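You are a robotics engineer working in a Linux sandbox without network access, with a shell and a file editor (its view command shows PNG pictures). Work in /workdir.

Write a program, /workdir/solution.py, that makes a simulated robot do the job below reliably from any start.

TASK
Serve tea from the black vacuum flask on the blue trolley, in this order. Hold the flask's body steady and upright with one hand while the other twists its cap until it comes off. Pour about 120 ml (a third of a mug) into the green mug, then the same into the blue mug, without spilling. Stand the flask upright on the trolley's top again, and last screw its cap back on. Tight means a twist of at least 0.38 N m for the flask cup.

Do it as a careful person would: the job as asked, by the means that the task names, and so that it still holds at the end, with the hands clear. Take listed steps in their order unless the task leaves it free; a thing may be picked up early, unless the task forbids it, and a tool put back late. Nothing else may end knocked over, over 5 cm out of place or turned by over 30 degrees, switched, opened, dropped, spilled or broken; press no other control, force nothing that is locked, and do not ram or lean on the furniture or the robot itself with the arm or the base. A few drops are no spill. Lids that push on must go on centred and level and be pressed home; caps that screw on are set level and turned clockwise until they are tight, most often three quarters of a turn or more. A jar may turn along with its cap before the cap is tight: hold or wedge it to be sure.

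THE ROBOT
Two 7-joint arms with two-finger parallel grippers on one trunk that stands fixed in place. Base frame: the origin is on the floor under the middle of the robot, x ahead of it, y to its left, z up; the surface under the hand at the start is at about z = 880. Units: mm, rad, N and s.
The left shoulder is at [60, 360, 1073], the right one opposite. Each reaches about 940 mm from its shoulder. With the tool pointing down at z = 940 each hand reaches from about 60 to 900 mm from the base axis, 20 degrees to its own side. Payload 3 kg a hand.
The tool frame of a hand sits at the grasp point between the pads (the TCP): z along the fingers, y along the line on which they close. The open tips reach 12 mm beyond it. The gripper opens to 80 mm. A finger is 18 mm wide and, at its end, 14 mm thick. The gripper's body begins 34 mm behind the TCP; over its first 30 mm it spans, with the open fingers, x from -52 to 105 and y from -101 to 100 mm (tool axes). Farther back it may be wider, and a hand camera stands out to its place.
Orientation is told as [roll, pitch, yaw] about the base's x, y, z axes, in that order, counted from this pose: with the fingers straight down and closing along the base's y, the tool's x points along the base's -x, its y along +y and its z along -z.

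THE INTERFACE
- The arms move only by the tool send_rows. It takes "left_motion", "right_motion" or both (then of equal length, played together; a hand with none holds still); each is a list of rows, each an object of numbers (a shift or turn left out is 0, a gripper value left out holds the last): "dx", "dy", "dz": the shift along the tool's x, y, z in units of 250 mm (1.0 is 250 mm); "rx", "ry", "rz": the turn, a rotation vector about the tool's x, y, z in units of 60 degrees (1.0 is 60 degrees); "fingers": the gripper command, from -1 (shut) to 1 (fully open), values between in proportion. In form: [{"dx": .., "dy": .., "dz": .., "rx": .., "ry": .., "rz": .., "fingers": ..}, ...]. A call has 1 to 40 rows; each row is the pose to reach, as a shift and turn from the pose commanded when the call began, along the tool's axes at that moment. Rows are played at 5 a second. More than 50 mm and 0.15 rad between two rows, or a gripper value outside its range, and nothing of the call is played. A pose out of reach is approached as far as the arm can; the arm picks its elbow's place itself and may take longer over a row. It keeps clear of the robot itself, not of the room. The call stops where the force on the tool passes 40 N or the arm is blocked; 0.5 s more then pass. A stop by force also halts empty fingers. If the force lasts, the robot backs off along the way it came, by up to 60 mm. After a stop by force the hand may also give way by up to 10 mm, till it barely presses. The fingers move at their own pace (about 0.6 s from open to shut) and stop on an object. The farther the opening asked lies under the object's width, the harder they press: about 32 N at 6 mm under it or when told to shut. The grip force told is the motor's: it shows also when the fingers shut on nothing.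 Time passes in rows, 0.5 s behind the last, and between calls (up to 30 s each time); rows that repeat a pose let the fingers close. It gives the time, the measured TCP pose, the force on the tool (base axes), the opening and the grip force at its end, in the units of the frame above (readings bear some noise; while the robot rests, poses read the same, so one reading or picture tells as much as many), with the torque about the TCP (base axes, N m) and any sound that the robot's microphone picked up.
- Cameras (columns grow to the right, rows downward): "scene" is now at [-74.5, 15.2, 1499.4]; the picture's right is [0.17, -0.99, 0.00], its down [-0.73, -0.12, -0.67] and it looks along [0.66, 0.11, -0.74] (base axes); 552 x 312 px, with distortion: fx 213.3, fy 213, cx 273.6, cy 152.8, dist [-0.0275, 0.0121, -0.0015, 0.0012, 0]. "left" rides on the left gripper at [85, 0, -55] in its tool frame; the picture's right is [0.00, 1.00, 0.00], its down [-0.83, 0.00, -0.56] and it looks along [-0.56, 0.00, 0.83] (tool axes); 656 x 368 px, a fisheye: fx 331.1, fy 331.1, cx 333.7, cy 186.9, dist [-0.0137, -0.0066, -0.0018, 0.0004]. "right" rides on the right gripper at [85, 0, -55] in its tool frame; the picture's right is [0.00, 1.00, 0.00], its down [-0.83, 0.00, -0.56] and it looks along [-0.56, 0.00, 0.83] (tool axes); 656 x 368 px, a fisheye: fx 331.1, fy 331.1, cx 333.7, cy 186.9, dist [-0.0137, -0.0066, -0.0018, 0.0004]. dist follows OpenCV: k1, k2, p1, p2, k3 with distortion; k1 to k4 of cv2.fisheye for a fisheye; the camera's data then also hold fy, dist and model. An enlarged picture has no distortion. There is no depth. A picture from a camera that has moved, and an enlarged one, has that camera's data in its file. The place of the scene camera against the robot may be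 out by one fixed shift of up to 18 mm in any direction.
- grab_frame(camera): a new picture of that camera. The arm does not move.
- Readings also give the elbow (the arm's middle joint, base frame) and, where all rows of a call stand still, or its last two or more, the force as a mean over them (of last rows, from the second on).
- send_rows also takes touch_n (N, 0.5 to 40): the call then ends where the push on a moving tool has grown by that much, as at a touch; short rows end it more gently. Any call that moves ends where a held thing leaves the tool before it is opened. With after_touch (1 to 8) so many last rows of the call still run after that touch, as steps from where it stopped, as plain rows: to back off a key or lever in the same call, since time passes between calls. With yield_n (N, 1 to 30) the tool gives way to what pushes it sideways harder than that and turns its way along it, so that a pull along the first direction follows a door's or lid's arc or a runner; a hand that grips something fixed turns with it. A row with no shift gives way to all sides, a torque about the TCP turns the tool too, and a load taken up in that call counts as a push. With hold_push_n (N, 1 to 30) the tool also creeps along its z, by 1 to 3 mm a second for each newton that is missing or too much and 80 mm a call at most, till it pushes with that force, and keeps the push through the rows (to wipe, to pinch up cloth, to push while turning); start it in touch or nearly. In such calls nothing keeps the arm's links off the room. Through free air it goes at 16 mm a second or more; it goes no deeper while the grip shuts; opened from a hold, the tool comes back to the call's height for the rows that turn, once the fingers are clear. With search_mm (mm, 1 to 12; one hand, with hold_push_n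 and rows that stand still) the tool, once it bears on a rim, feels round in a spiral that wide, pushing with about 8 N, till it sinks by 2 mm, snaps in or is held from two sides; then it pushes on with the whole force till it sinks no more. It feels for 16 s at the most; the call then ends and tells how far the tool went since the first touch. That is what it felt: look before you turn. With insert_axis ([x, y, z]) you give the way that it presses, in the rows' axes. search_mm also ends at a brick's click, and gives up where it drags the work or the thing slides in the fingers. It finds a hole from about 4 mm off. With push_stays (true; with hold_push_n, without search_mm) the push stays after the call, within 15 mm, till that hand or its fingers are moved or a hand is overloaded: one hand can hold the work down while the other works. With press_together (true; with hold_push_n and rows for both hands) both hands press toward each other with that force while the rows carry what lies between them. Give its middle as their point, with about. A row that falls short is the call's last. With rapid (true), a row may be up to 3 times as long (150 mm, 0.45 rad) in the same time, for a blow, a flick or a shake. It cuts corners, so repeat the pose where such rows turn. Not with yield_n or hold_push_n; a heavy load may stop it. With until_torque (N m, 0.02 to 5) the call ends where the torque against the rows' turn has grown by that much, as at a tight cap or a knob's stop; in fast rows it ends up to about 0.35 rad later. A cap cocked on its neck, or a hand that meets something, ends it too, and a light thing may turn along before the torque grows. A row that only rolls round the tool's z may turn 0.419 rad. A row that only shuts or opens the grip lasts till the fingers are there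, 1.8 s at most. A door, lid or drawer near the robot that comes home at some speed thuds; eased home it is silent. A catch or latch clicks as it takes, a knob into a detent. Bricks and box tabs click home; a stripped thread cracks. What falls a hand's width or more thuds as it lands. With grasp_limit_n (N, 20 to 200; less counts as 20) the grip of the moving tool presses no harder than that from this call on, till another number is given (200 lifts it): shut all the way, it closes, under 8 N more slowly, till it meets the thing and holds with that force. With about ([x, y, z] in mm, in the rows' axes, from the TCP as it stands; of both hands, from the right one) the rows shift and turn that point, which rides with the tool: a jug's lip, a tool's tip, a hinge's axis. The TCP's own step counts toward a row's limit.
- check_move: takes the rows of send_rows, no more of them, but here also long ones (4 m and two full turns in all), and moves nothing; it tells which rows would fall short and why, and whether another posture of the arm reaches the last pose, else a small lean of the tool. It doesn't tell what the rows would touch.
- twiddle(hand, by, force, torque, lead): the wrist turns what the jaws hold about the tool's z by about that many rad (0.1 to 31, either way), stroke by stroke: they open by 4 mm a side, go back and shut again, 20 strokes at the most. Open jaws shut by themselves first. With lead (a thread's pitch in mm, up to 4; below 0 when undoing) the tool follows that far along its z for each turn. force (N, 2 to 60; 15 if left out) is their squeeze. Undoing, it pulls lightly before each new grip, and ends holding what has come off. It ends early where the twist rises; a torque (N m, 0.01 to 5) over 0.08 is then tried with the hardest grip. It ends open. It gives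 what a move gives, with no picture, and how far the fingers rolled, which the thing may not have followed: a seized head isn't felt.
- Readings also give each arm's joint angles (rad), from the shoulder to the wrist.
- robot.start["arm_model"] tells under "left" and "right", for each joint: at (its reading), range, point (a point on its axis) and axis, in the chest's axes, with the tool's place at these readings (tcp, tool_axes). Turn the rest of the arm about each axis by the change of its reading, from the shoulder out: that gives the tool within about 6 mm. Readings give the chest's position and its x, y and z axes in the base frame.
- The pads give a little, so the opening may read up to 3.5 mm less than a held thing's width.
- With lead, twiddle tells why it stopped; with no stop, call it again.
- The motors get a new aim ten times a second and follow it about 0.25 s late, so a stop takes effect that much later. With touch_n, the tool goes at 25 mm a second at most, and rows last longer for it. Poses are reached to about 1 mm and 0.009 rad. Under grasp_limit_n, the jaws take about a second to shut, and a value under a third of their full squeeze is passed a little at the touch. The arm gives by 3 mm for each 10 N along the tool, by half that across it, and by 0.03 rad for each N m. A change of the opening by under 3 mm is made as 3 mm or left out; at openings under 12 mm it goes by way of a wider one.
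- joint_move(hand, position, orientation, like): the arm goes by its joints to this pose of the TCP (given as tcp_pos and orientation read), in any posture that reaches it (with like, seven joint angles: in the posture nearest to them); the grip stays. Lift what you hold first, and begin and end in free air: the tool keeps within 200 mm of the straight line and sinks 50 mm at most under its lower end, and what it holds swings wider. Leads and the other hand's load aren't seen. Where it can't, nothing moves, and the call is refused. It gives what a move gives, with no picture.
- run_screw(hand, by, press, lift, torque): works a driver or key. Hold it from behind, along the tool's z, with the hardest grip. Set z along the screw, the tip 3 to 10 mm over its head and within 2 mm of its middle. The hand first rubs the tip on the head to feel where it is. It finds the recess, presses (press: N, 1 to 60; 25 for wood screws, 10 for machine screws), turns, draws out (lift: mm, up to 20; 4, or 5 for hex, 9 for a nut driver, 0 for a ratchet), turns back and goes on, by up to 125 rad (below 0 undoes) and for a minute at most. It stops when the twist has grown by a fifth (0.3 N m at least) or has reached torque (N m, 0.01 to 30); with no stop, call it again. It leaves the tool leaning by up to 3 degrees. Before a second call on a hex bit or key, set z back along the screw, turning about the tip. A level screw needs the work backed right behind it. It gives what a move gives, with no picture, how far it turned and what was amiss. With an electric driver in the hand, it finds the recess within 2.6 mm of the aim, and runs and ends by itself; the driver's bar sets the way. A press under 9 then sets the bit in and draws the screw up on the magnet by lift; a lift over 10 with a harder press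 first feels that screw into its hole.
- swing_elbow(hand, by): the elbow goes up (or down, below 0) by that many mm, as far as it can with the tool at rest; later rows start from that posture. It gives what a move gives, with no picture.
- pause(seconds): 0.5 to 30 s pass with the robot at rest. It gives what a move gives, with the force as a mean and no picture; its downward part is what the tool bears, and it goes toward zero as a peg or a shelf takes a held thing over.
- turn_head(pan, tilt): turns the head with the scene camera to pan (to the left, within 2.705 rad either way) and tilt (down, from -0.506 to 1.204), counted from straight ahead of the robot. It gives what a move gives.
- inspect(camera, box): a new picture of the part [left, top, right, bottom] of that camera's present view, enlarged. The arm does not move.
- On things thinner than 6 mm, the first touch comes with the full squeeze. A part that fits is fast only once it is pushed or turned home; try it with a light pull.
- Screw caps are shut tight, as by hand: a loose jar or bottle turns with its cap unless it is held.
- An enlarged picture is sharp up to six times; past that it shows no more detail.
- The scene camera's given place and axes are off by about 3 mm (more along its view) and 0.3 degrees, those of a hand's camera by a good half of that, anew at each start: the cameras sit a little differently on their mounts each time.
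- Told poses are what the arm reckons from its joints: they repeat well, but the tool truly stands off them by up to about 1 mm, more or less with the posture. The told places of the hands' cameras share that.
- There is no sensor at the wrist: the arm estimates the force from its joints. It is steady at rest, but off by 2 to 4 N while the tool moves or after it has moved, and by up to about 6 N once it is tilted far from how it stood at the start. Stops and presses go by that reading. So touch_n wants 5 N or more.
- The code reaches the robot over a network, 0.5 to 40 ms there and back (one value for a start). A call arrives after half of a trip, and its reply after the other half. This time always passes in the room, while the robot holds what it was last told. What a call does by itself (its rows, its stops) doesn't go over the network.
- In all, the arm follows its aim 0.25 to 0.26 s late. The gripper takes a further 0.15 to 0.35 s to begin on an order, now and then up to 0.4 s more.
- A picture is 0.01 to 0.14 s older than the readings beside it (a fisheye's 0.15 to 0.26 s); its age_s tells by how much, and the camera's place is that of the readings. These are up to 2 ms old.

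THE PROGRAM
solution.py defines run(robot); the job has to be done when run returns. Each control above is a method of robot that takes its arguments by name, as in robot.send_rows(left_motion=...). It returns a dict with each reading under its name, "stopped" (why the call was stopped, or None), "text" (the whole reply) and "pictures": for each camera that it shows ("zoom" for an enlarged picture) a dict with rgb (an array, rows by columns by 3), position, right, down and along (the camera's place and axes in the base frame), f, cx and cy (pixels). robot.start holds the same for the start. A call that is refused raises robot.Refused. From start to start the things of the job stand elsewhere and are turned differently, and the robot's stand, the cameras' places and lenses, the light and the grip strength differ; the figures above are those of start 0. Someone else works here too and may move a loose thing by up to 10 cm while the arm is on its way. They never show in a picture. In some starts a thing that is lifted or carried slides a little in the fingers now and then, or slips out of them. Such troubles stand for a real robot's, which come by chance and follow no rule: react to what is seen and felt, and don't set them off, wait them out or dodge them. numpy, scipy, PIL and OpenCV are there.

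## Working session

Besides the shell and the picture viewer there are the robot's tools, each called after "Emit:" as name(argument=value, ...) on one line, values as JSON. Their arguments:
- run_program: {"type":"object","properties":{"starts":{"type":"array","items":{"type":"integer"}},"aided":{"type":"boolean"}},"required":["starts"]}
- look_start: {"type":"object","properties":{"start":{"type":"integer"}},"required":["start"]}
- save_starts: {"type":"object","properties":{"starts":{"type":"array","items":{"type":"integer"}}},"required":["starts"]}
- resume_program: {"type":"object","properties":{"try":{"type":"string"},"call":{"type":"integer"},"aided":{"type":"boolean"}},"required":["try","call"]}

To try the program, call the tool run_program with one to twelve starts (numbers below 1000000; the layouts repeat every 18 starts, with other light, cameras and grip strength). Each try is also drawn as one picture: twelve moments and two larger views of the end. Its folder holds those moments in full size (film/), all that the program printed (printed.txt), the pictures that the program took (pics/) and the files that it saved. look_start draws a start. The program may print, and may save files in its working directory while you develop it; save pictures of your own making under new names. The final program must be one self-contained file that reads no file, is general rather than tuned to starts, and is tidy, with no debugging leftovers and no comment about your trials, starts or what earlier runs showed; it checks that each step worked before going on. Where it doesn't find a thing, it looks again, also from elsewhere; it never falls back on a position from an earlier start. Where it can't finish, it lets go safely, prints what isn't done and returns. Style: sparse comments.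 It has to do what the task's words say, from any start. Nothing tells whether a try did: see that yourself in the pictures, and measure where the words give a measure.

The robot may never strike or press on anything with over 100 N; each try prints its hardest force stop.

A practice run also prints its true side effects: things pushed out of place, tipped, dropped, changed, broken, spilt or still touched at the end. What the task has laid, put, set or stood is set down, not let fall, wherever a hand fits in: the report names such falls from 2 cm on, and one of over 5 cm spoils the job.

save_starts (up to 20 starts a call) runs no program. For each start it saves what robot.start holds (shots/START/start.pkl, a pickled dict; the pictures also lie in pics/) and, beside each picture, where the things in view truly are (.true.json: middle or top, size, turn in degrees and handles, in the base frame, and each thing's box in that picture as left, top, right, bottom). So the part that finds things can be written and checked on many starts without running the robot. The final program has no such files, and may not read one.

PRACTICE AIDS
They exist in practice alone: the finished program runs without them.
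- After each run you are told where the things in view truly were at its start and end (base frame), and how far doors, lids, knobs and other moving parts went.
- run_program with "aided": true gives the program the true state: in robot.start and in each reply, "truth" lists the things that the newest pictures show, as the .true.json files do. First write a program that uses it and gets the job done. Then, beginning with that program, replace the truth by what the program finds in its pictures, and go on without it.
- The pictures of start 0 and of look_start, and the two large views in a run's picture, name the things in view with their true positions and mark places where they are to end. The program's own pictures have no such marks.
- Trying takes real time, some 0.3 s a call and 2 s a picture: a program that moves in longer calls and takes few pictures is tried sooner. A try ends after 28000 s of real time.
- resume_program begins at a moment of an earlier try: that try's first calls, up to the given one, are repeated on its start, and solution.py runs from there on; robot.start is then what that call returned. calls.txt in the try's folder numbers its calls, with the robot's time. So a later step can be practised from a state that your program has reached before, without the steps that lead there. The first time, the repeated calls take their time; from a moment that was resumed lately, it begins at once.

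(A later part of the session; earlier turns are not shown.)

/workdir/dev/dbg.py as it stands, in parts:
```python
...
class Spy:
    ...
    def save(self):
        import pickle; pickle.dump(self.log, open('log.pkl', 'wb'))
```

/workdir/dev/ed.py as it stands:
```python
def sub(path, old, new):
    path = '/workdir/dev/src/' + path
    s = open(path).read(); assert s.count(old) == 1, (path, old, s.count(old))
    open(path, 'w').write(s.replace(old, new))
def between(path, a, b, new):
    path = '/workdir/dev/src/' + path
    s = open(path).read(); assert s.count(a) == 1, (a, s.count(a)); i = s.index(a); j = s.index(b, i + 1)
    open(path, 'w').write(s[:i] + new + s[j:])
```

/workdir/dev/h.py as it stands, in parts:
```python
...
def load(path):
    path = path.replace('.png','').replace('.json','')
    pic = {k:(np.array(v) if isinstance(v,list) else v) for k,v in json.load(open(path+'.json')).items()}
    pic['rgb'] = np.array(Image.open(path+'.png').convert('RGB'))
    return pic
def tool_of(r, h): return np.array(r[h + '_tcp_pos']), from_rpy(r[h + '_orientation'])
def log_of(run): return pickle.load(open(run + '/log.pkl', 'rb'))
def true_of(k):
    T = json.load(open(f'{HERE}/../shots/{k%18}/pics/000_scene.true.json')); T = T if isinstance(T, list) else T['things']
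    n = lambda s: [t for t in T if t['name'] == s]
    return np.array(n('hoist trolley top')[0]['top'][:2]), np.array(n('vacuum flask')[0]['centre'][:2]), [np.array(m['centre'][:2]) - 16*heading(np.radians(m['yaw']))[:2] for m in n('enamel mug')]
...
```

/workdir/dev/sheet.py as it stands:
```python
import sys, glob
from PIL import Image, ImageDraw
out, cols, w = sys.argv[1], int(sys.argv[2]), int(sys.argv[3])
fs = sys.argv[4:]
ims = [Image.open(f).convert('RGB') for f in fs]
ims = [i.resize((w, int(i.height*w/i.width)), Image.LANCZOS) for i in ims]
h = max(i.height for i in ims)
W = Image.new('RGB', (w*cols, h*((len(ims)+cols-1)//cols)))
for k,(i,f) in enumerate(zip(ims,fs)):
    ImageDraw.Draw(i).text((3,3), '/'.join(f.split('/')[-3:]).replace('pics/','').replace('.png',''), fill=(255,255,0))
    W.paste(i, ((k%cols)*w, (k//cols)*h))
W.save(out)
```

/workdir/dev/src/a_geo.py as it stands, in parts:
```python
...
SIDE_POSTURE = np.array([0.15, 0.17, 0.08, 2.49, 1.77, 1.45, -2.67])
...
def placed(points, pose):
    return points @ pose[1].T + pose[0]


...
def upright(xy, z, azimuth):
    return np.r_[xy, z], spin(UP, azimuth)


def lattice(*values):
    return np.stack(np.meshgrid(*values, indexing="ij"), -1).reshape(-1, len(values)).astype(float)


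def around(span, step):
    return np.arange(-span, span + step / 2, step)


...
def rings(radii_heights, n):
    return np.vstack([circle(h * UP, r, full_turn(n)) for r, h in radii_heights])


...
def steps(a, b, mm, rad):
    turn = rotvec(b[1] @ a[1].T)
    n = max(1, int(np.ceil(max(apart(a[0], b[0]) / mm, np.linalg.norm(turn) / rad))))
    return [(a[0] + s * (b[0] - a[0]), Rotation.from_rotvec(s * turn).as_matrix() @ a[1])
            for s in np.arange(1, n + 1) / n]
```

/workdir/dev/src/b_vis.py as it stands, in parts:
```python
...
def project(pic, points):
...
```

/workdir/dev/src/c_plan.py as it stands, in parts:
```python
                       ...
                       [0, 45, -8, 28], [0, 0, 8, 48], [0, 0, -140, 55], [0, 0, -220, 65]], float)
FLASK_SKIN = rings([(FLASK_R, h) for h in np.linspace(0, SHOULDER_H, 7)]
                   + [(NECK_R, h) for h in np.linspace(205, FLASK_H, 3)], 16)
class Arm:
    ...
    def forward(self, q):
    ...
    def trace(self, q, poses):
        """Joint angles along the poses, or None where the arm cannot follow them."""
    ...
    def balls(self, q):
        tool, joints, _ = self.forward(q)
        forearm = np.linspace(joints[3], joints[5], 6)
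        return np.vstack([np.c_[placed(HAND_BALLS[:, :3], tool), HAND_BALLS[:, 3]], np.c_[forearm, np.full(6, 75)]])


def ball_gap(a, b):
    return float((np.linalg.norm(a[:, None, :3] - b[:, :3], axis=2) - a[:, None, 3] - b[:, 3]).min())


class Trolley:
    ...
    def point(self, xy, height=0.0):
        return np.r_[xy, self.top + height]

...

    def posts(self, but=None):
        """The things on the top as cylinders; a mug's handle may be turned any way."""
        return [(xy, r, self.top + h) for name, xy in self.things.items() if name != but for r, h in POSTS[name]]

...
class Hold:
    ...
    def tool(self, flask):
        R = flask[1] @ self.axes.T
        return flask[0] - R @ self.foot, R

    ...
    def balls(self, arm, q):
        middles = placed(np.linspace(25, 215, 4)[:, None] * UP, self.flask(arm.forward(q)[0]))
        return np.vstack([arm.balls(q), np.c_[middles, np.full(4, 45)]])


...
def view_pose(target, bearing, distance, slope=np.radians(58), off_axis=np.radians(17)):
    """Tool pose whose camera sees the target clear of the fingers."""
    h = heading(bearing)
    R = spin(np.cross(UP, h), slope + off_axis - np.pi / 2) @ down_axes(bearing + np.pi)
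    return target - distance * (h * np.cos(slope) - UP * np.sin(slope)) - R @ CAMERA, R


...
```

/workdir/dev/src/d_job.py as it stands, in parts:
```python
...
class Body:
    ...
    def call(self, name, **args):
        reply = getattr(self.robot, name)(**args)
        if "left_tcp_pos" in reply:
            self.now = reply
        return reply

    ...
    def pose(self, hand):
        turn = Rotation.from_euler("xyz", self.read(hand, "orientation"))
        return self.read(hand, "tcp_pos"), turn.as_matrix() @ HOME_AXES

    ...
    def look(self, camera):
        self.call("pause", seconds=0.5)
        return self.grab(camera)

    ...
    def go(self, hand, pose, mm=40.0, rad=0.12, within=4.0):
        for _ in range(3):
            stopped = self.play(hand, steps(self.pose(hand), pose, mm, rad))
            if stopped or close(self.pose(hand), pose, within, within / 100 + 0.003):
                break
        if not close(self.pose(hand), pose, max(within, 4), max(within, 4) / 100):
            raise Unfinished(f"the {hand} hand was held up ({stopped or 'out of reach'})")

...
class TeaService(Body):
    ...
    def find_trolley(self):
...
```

View /workdir/runs/019_start8/film.png

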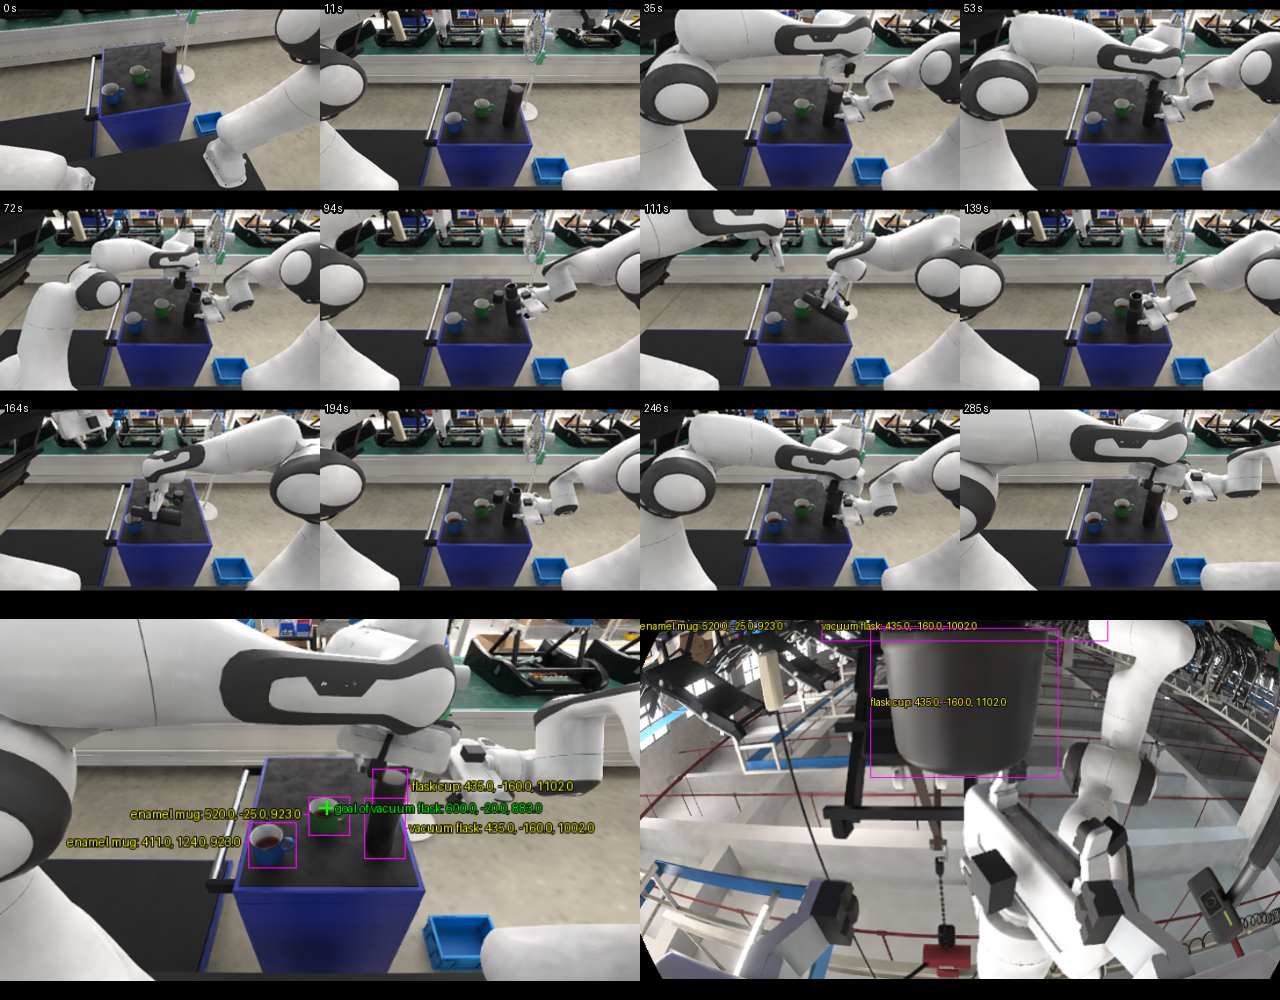

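```bash
cd /workdir/dev; cat > /tmp/w.py <<'EOF'
import sys; sys.path.insert(0, '/workdir/dev')
from h import *
s = pickle.load(open('../shots/8/start.pkl', 'rb')); La = Arm(s, 'left')
L = log_of('../runs/019_start8')
for n in (162, 163):
    r = [r for r in L if r['n'] == n][0]; tool, J, _ = La.forward(np.array(r['left_joint angles'])); print(n, tool[0], tool[1][:, 2], '\n', J)
print([r for r in L if r['n'] == 163][0]['stopped'])
for k in range(18):
    T = json.load(open(f'../shots/{k}/pics/000_scene.true.json')); T = T if isinstance(T, list) else T['things']; print(k, true_of(k)[0], {t['name'] for t in T})
EOF
python3 /tmp/w.py; cat > r4.py <<'EOF'
def run(robot):
    for pan, tilt in ((0.8, 0.3), (0.8, -0.2), (0.0, -0.3), (-0.8, 0.0), (1.3, 0.3)):
        robot.turn_head(pan=pan, tilt=tilt); robot.pause(seconds=0.5); robot.grab_frame(camera="scene")
EOF
cat mk.sh; ./mk.sh r4.py
```

```text
162 [ 557.01  142.47 1343.49] [ 0.01 -0.03 -1.  ] 
 [[  59.8   360.2  1072.9 ]
 [  59.8   360.2  1072.9 ]
 [  71.52  357.58 1388.64]
 [ 147.13  324.73 1385.57]
 [ 475.15  183.53 1549.05]
 [ 475.15  183.53 1549.05]
 [ 556.4   145.25 1443.45]]
163 [ 491.94  261.66 1319.11] [-0.13 -0.22 -0.97] 
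 [[  59.8   360.2  1072.9 ]
 [  59.8   360.2  1072.9 ]
 [ -16.    369.21 1379.51]
 [  63.59  360.55 1399.44]
 [ 432.52  320.38 1528.04]
 [ 432.52  320.38 1528.04]
 [ 505.    283.23 1415.88]]
stopped in row 5 (left hand): the arm was blocked (hand on something outside); the commanded pose is now the measured one
0 [650. -20.] {'hoist trolley top', 'flask cup', 'enamel mug', 'vacuum flask'}
1 [600. -20.] {'hoist trolley top', 'flask cup', 'enamel mug', 'vacuum flask'}
2 [550. -70.] {'hoist trolley top', 'flask cup', 'enamel mug', 'vacuum flask'}
3 [650.  30.] {'hoist trolley top', 'flask cup', 'enamel mug', 'vacuum flask'}
4 [550. -20.] {'hoist trolley top', 'flask cup', 'enamel mug', 'vacuum flask'}
5 [650. -20.] {'hoist trolley top', 'flask cup', 'enamel mug', 'vacuum flask'}
6 [600. -20.] {'hoist trolley top', 'flask cup', 'enamel mug', 'vacuum flask'}
7 [600. -20.] {'hoist trolley top', 'flask cup', 'enamel mug', 'vacuum flask'}
8 [600. -20.] {'hoist trolley top', 'flask cup', 'enamel mug', 'vacuum flask'}
9 [650. -20.] {'hoist trolley top', 'flask cup', 'enamel mug', 'vacuum flask'}
10 [600. -70.] {'hoist trolley top', 'flask cup', 'enamel mug', 'vacuum flask'}
11 [600.  30.] {'hoist trolley top', 'flask cup', 'enamel mug', 'vacuum flask'}
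12 [650. -20.] {'hoist trolley top', 'flask cup', 'enamel mug', 'vacuum flask'}
13 [600.  30.] {'hoist trolley top', 'flask cup', 'enamel mug', 'vacuum flask'}
14 [600. -70.] {'hoist trolley top', 'flask cup', 'enamel mug', 'vacuum flask'}
15 [650. -20.] {'hoist trolley top', 'flask cup', 'enamel mug', 'vacuum flask'}
16 [550. -70.] {'hoist trolley top', 'flask cup', 'enamel mug', 'vacuum flask'}
17 [600.  30.] {'hoist trolley top', 'flask cup', 'enamel mug', 'vacuum flask'}
#!/bin/sh
# mk.sh test.py : library + spy + a test's run()
cd /workdir/dev/src
cat a_*.py b_*.py c_*.py d_*.py > ../../solution.py
cat ../$1 >> ../../solution.py
cat z_*.py >> ../../solution.py
```

Emit:
resume_program(try="019_start8", call=164, aided=true)

```text
start 8: the program ran to its end; ended at 162 s after 15 calls; force stops 0; side effects: hoist flask tipped; hoist flask is still touched; slung frame is still touched; picture: runs/020_start8/film.png
truly, at the start (base frame, mm): vacuum flask middle [435.0, -159.0, 1002.0], turned 123.0 degrees; enamel mug middle [520.0, -25.0, 923.0], turned -91.0 degrees; enamel mug middle [411.0, 124.0, 923.0], turned -94.0 degrees; hoist trolley top top [600.0, -20.0, 883.0], turned 90.0 degrees; flask cup middle [435.0, -159.0, 1102.0], turned 123.0 degrees
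truly, at the end (base frame, mm): vacuum flask middle [392.0, 25.0, 1003.0], turned 145.0 degrees; enamel mug middle [520.0, -25.0, 923.0], turned -91.0 degrees; enamel mug middle [411.0, 124.0, 923.0], turned -94.0 degrees; hoist trolley top top [600.0, -20.0, 883.0], turned 90.0 degrees; flask cup middle [635.0, -119.0, 914.0], turned 34.0 degrees
```

```bash
cd /workdir; ls runs/020_start8/pics | head -40; python3 dev/sheet.py dev/o.png 2 900 $(ls runs/020_start8/pics/*_scene.png | tail -5)
```

```text
191_scene.json
191_scene.png
194_scene.json
194_scene.png
197_scene.json
197_scene.png
200_scene.json
200_scene.png
203_scene.json
203_scene.png
```

View /workdir/dev/o.png

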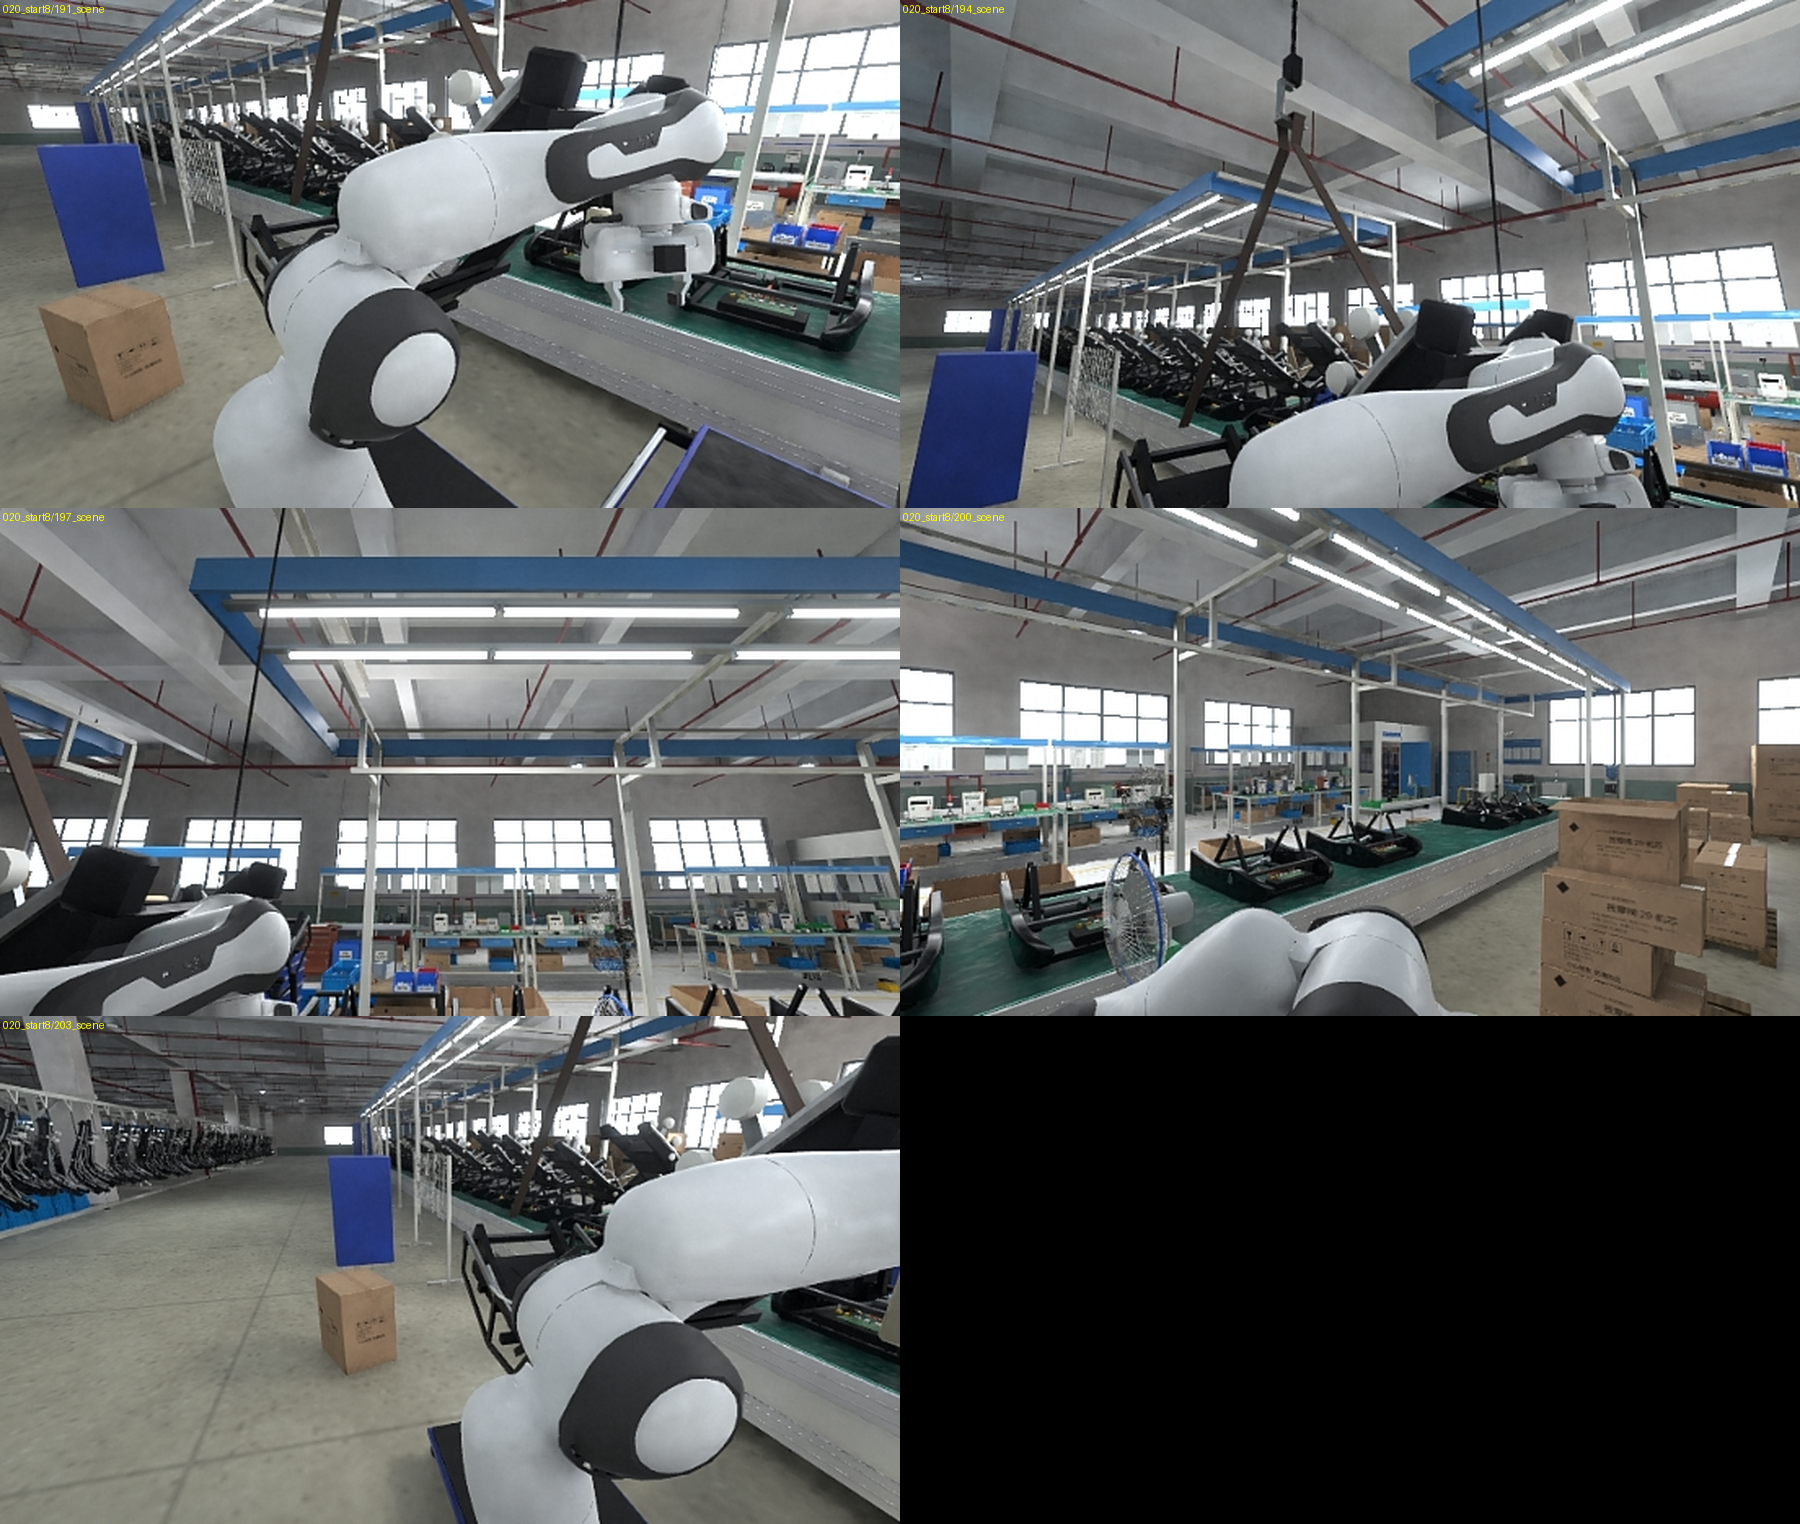

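```bash
cd /workdir/dev; cat > r4.py <<'EOF'
def run(robot):
    job = TeaService(robot)
    job.find_trolley()
    c = job.trolley.centre
    job.go("left", (np.r_[c + [-150, 100], 1130], job.pose("left")[1]))
    for pan, tilt in ((0.7, 0.15),):
        robot.turn_head(pan=pan, tilt=tilt); pic = job.look("scene")
    for xy, z, az in (([-250, -250], 1250, 75), ([100, -200], 1250, 100), ([-50, -150], 1500, 90)):
        try:
            job.call("joint_move", hand="right", position=[*(c + xy), z], orientation=[0, -np.pi / 2, np.radians(az)], like=list(SIDE_POSTURE))
            job.look("right")
        except robot.Refused as e: print(e)
EOF
./mk.sh r4.py
```

```text
(no output)
```

Emit:
run_program(starts=[8,2,3], aided=true)

```text
start 8: the program ran to its end; ended at 24 s after 22 calls; force stops 0; side effects: none; picture: runs/021_start8/film.png
truly, at the start (base frame, mm): vacuum flask middle [435.0, -159.0, 1002.0], turned 123.0 degrees; enamel mug middle [520.0, -25.0, 923.0], turned -91.0 degrees; enamel mug middle [411.0, 124.0, 923.0], turned -94.0 degrees; hoist trolley top top [600.0, -20.0, 883.0], turned 90.0 degrees; flask cup middle [435.0, -159.0, 1102.0], turned 123.0 degrees
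truly, at the end (base frame, mm): vacuum flask middle [435.0, -159.0, 1002.0], turned 123.0 degrees; enamel mug middle [520.0, -25.0, 923.0], turned -91.0 degrees; enamel mug middle [411.0, 124.0, 923.0], turned -94.0 degrees; hoist trolley top top [600.0, -20.0, 883.0], turned 90.0 degrees; flask cup middle [435.0, -159.0, 1102.0], turned 123.0 degrees

start 2: the program ran to its end; ended at 24 s after 22 calls; force stops 0; side effects: none; picture: runs/021_start2/film.png
truly, at the start (base frame, mm): vacuum flask middle [377.0, -89.0, 1002.0], turned -31.0 degrees; enamel mug middle [547.0, 7.0, 923.0], turned 28.0 degrees; enamel mug middle [512.0, -194.0, 923.0], turned -78.0 degrees; hoist trolley top top [550.0, -70.0, 883.0], turned 90.0 degrees; flask cup middle [377.0, -89.0, 1102.0], turned -31.0 degrees
truly, at the end (base frame, mm): vacuum flask middle [377.0, -89.0, 1002.0], turned -31.0 degrees; enamel mug middle [547.0, 7.0, 923.0], turned 28.0 degrees; enamel mug middle [512.0, -194.0, 923.0], turned -78.0 degrees; flask cup middle [377.0, -89.0, 1102.0], turned -31.0 degrees

start 3: the program ran to its end; ended at 25 s after 22 calls; force stops 0; side effects: none; picture: runs/021_start3/film.png
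truly, at the start (base frame, mm): vacuum flask middle [480.0, -142.0, 1002.0], turned -141.0 degrees; enamel mug middle [394.0, 139.0, 923.0], turned -175.0 degrees; enamel mug middle [773.0, 71.0, 923.0], turned -28.0 degrees; hoist trolley top top [650.0, 30.0, 883.0], turned 90.0 degrees; flask cup middle [480.0, -142.0, 1102.0], turned -141.0 degrees
truly, at the end (base frame, mm): vacuum flask middle [480.0, -142.0, 1002.0], turned -141.0 degrees; enamel mug middle [394.0, 139.0, 923.0], turned -175.0 degrees; enamel mug middle [773.0, 71.0, 923.0], turned -28.0 degrees; hoist trolley top top [650.0, 30.0, 883.0], turned 90.0 degrees; flask cup middle [480.0, -142.0, 1102.0], turned -141.0 degrees
```

```bash
cd /workdir; ls runs/021_start8/pics/*.png; cat runs/021_start8/printed.txt; python3 dev/sheet.py dev/o.png 2 984 $(ls runs/021_start8/pics/*.png | tail -4)
```

```text
runs/021_start8/pics/000_left.png
runs/021_start8/pics/000_right.png
runs/021_start8/pics/000_scene.png
runs/021_start8/pics/003_scene.png
runs/021_start8/pics/008_left.png
runs/021_start8/pics/009_zoom.png
runs/021_start8/pics/010_zoom.png
runs/021_start8/pics/014_scene.png
runs/021_start8/pics/017_right.png
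runs/021_start8/pics/021_right.png
runs/021_start8/pics/024_right.png
```

View /workdir/dev/o.png

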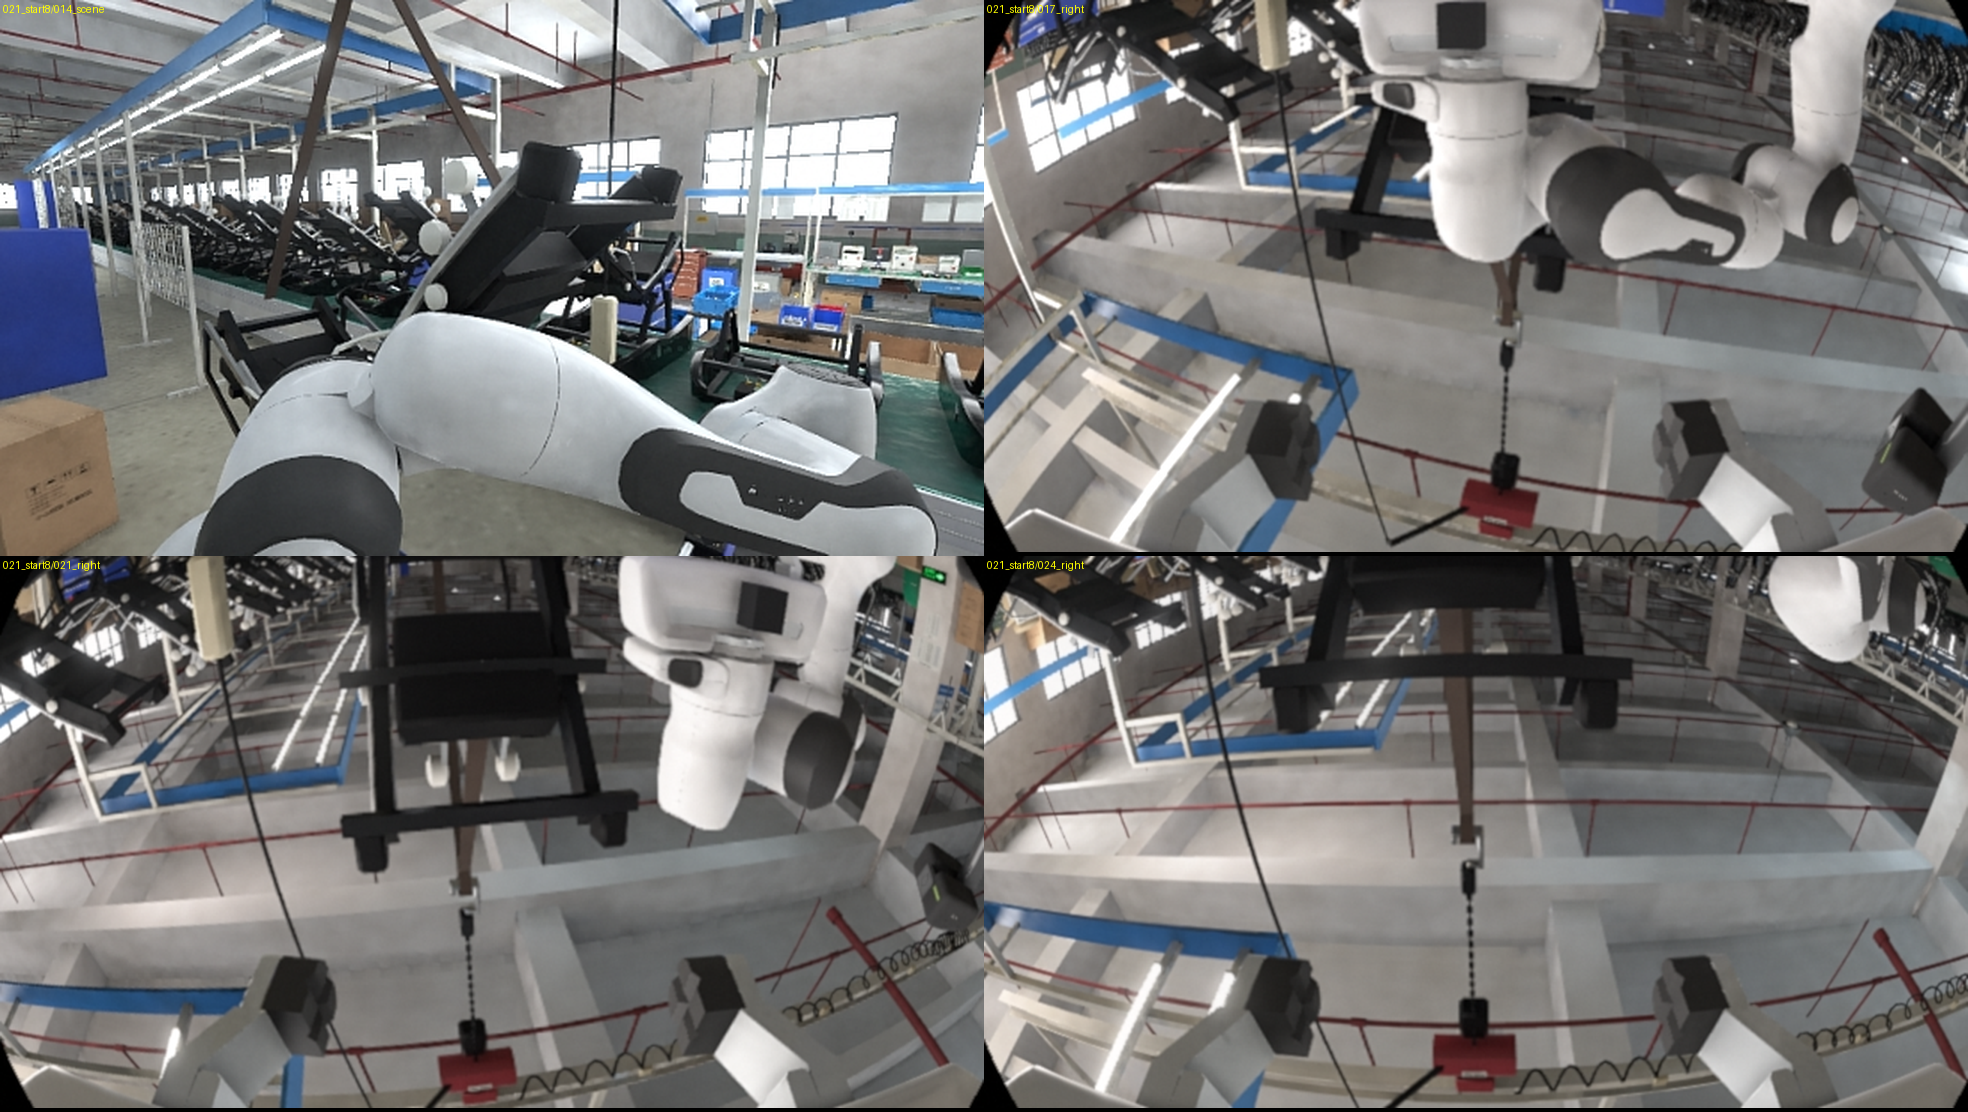

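```bash
cd /workdir/dev; cat > t28.py <<'EOF'
from h import *
d = '../runs/021_start8/pics/'
P = {'s': (load(d + '014_scene'), 984/552, (0, 0)), 'a': (load(d + '017_right'), 1.5, (984, 0)), 'b': (load(d + '021_right'), 1.5, (0, 556)), 'c': (load(d + '024_right'), 1.5, (984, 556))}
pts = {'bar far': dict(a=(1316, 215), b=(342, 826), c=(1261, 677), s=(678, 210)), 'bar near': dict(b=(638, 800), c=(1632, 669), s=(522, 210)),
 'cap far': dict(a=(1342, 255), b=(372, 868), c=(1298, 727), s=(662, 170)), 'cap near': dict(a=(1549, 288), b=(608, 843), c=(1598, 725), s=(552, 147)),
 'mid near': dict(a=(1593, 110), b=(605, 665)), 'pendant top': dict(a=(1276, 70), b=(218, 658), s=(607, 297)), 'box top near': dict(b=(558, 735), c=(1543, 600)), 'box top far': dict(b=(398, 742), c=(1350, 610)),
 'hook': dict(a=(1507, 320), b=(464, 886), c=(1467, 832))}
out = []
for n, obs in pts.items():
    f = lambda x: np.concatenate([project(P[k][0], x) - (np.array(v) - P[k][2])/P[k][1] for k, v in obs.items()])
    r = least_squares(f, [600, 500, 1500]); print(n, r.x.round(), 'rel', (r.x - [600, -20, 883]).round(), r.fun.round(1)); out.append(r.x - [600, -20, 883])
tiles = []
for k in (2, 3):
    c = true_of(k)[0]
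    for f in sorted(glob.glob(f'../runs/021_start{k}/pics/*_right.png'))[-2:]:
        pic = load(f); im = Image.fromarray(pic['rgb']); dr = ImageDraw.Draw(im)
        for p in out: x, y = project(pic, p + np.r_[c, 883]); dr.ellipse([x - 3, y - 3, x + 3, y + 3], outline='red')
        tiles.append(im)
W = Image.new('RGB', (1312, 736))
for i, t in enumerate(tiles): W.paste(t, (656*(i % 2), 368*(i//2)))
W.save('o.png')
EOF
python3 t28.py
```

```text
bar far [ 838.  360. 1560.] rel [238. 380. 677.] [-0.3  1.7  0.9  1.7 -1.3 -1.7 -2.5  0.9]
bar near [ 359.  386. 1570.] rel [-241.  406.  687.] [-0.1 -1.1  0.4 -0.7  0.7 -1.5]
cap far [ 804.  375. 1644.] rel [204. 395. 761.] [-0.3 -0.1  1.4 -1.9 -1.2  0.7  0.5 -1.2]
cap near [ 404.  374. 1646.] rel [-196.  394.  763.] [ 0.6 -0.7  1.6 -0.4 -1.4 -0.4  0.6 -1.2]
mid near [ 369.  565. 1385.] rel [-231.  585.  502.] [-0.1  0.8  0.  -0.8]
pendant top [1073.  603. 1320.] rel [473. 623. 437.] [-0.6 -0.5  0.5 -0.   0.  -0.7]
box top near [ 464.  521. 1504.] rel [-136.  541.  621.] [ 0.7 -0.5 -0.6  0.4]
box top far [ 754.  548. 1511.] rel [154. 568. 628.] [-1.4  1.3  1.3 -1.1]
hook [ 607. 1017. 2248.] rel [   7. 1037. 1365.] [ 0.2 -1.5  0.6  0.5 -0.5  0.8]
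```

View /workdir/dev/o.png

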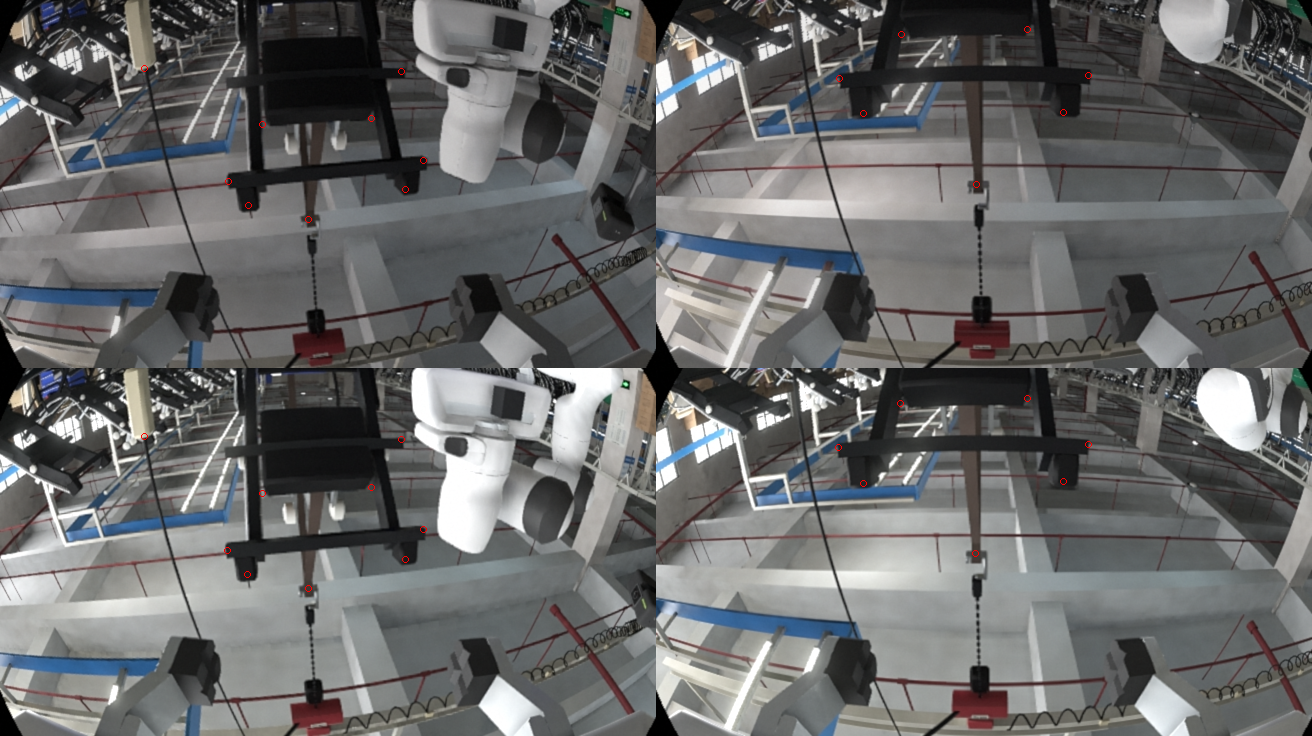

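```bash
cd /workdir/dev; python3 - <<'EOF'
from ed import *
sub('c_plan.py', '''FLASK_SKIN = rings(''', '''# A chair frame hangs from the hoist, sloping up toward the trolley's left edge; placed from the middle of the top.
SLUNG_FRAME = np.array([[x, 400 + s, 700 - s] for x, s in lattice(around(225, 45), np.arange(0, 400, 50))])
FLASK_SKIN = rings(''')
sub('c_plan.py', '''    def posts(self, but=None):''', '''    def overhead(self):
        middles = placed(SLUNG_FRAME, upright(self.centre, self.top, self.turn))
        return np.c_[middles, np.full(len(middles), 50)]

    def posts(self, but=None):''')
EOF
cat > t29.py <<'EOF'
from h import *
for run in sorted(glob.glob('../runs/01[59]_start*')):
    k = int(run.split('start')[1]); L = log_of(run); s = pickle.load(open(f'../shots/{k%18}/start.pkl', 'rb')); La = Arm(s, 'left')
    tr = Trolley(true_of(k)[0], 0); tr.top = 883
    g = [(round(ball_gap(La.balls(np.array(r['left_joint angles'])), tr.overhead())), r['n']) for r in L]
    out = []
    for v, n in g:
        if v < 60 and (not out or abs(out[-1][0] - v) > 6): out.append((v, n))
    print(run, out)
for k in range(18):
    s = pickle.load(open(f'../shots/{k}/start.pkl', 'rb')); La = Arm(s, 'left'); tr = Trolley(true_of(k)[0], 0); tr.top = 883
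    look = view_pose(tr.point(tr.centre - [45, 0], 40), -np.pi/2, 540, 1.08, 0.47)
    path = La.trace(np.array(s['left_joint angles']), [tool_of(s, 'left')] + steps(tool_of(s, 'left'), look, 40, 0.12))
    print(k, np.array(s['left_tcp_pos']) - np.r_[tr.centre, 883], None if path is None else [round(ball_gap(La.balls(q), tr.overhead())) for q in path])
EOF
python3 t29.py
```

```text
../runs/015_start10 [(14, 0), (52, 5), (38, 94), (51, 163)]
../runs/015_start12 []
../runs/015_start13 [(45, 0), (23, 177)]
../runs/015_start16 [(36, 0)]
../runs/015_start3 [(36, 80)]
../runs/015_start5 []
../runs/015_start6 [(50, 5)]
../runs/015_start8 [(59, 6)]
../runs/019_start0 [(-21, 0), (50, 5)]
../runs/019_start3 []
../runs/019_start6 [(42, 5)]
../runs/019_start8 [(51, 5), (-43, 163), (49, 231)]
0 [-97.1 296.2 439.7] [-20, -15, -9, -3, 4, 8, 12, 17, 22, 28, 34, 40, 46, 51, 56]
1 [-70.5 235.7 448.7] [14, 16, 19, 21, 24, 27, 30, 33, 36, 39, 40, 41, 43, 45, 47]
2 [-46.  204.3 417.6] [29, 28, 27, 27, 26, 25, 25, 24, 24, 24, 23, 23, 23, 23, 23]
3 [-180.    90.   428.8] [141, 134, 128, 121, 115, 109, 104, 99, 94, 89, 85, 81, 77, 74, 71]
4 [-143.    72.2  470.2] [94, 89, 84, 79, 75, 70, 66, 61, 57, 53, 49, 45, 41, 38, 35]
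5 [-112.1  113.8  371.5] [121, 116, 111, 106, 101, 96, 92, 87, 82, 77, 73, 68, 64, 60, 56]
6 [-116.9   66.7  390.9] [125, 119, 114, 108, 102, 96, 91, 85, 79, 74, 68, 63, 57, 52, 47]
7 [-47.  242.1 403.3] [35, 35, 36, 37, 37, 38, 39, 40, 42, 43, 43, 44, 45, 45, 46]
8 [-131.8  145.6  473.6] [67, 65, 63, 62, 60, 59, 57, 56, 55, 53, 52, 50, 49, 47, 47]
9 [-74.5 285.7 372.6] [32, 32, 32, 32, 32, 33, 34, 36, 38, 41, 44, 47, 50, 53, 56]
10 [-21.6 244.8 422.1] [14, 15, 16, 18, 19, 21, 23, 24, 25, 26, 27, 28, 30, 31, 33]
11 [-13.2 180.8 369.3] [91, 89, 87, 84, 82, 80, 78, 76, 74, 72, 70, 68, 67, 65, 63]
12 [-174.9  118.2  475.7] [97, 92, 88, 84, 80, 77, 74, 71, 68, 66, 64, 63, 62, 60, 58]
13 [-43.5 215.5 439. ] [46, 47, 48, 50, 51, 52, 54, 55, 56, 58, 59, 61, 61, 62, 63]
14 [-96.5 172.4 403.1] [59, 57, 55, 54, 52, 49, 47, 45, 43, 41, 39, 37, 36, 34, 33]
15 [-146.6  123.   464.3] [90, 87, 84, 81, 78, 75, 73, 71, 69, 67, 65, 64, 62, 60, 59]
16 [-75.7 172.1 435.7] [35, 34, 33, 32, 31, 30, 29, 28, 27, 26, 25, 24, 24, 23, 23]
17 [-93.5 241.4 451.7] [24, 27, 29, 31, 34, 36, 39, 42, 45, 48, 52, 55, 59, 61, 63]
```

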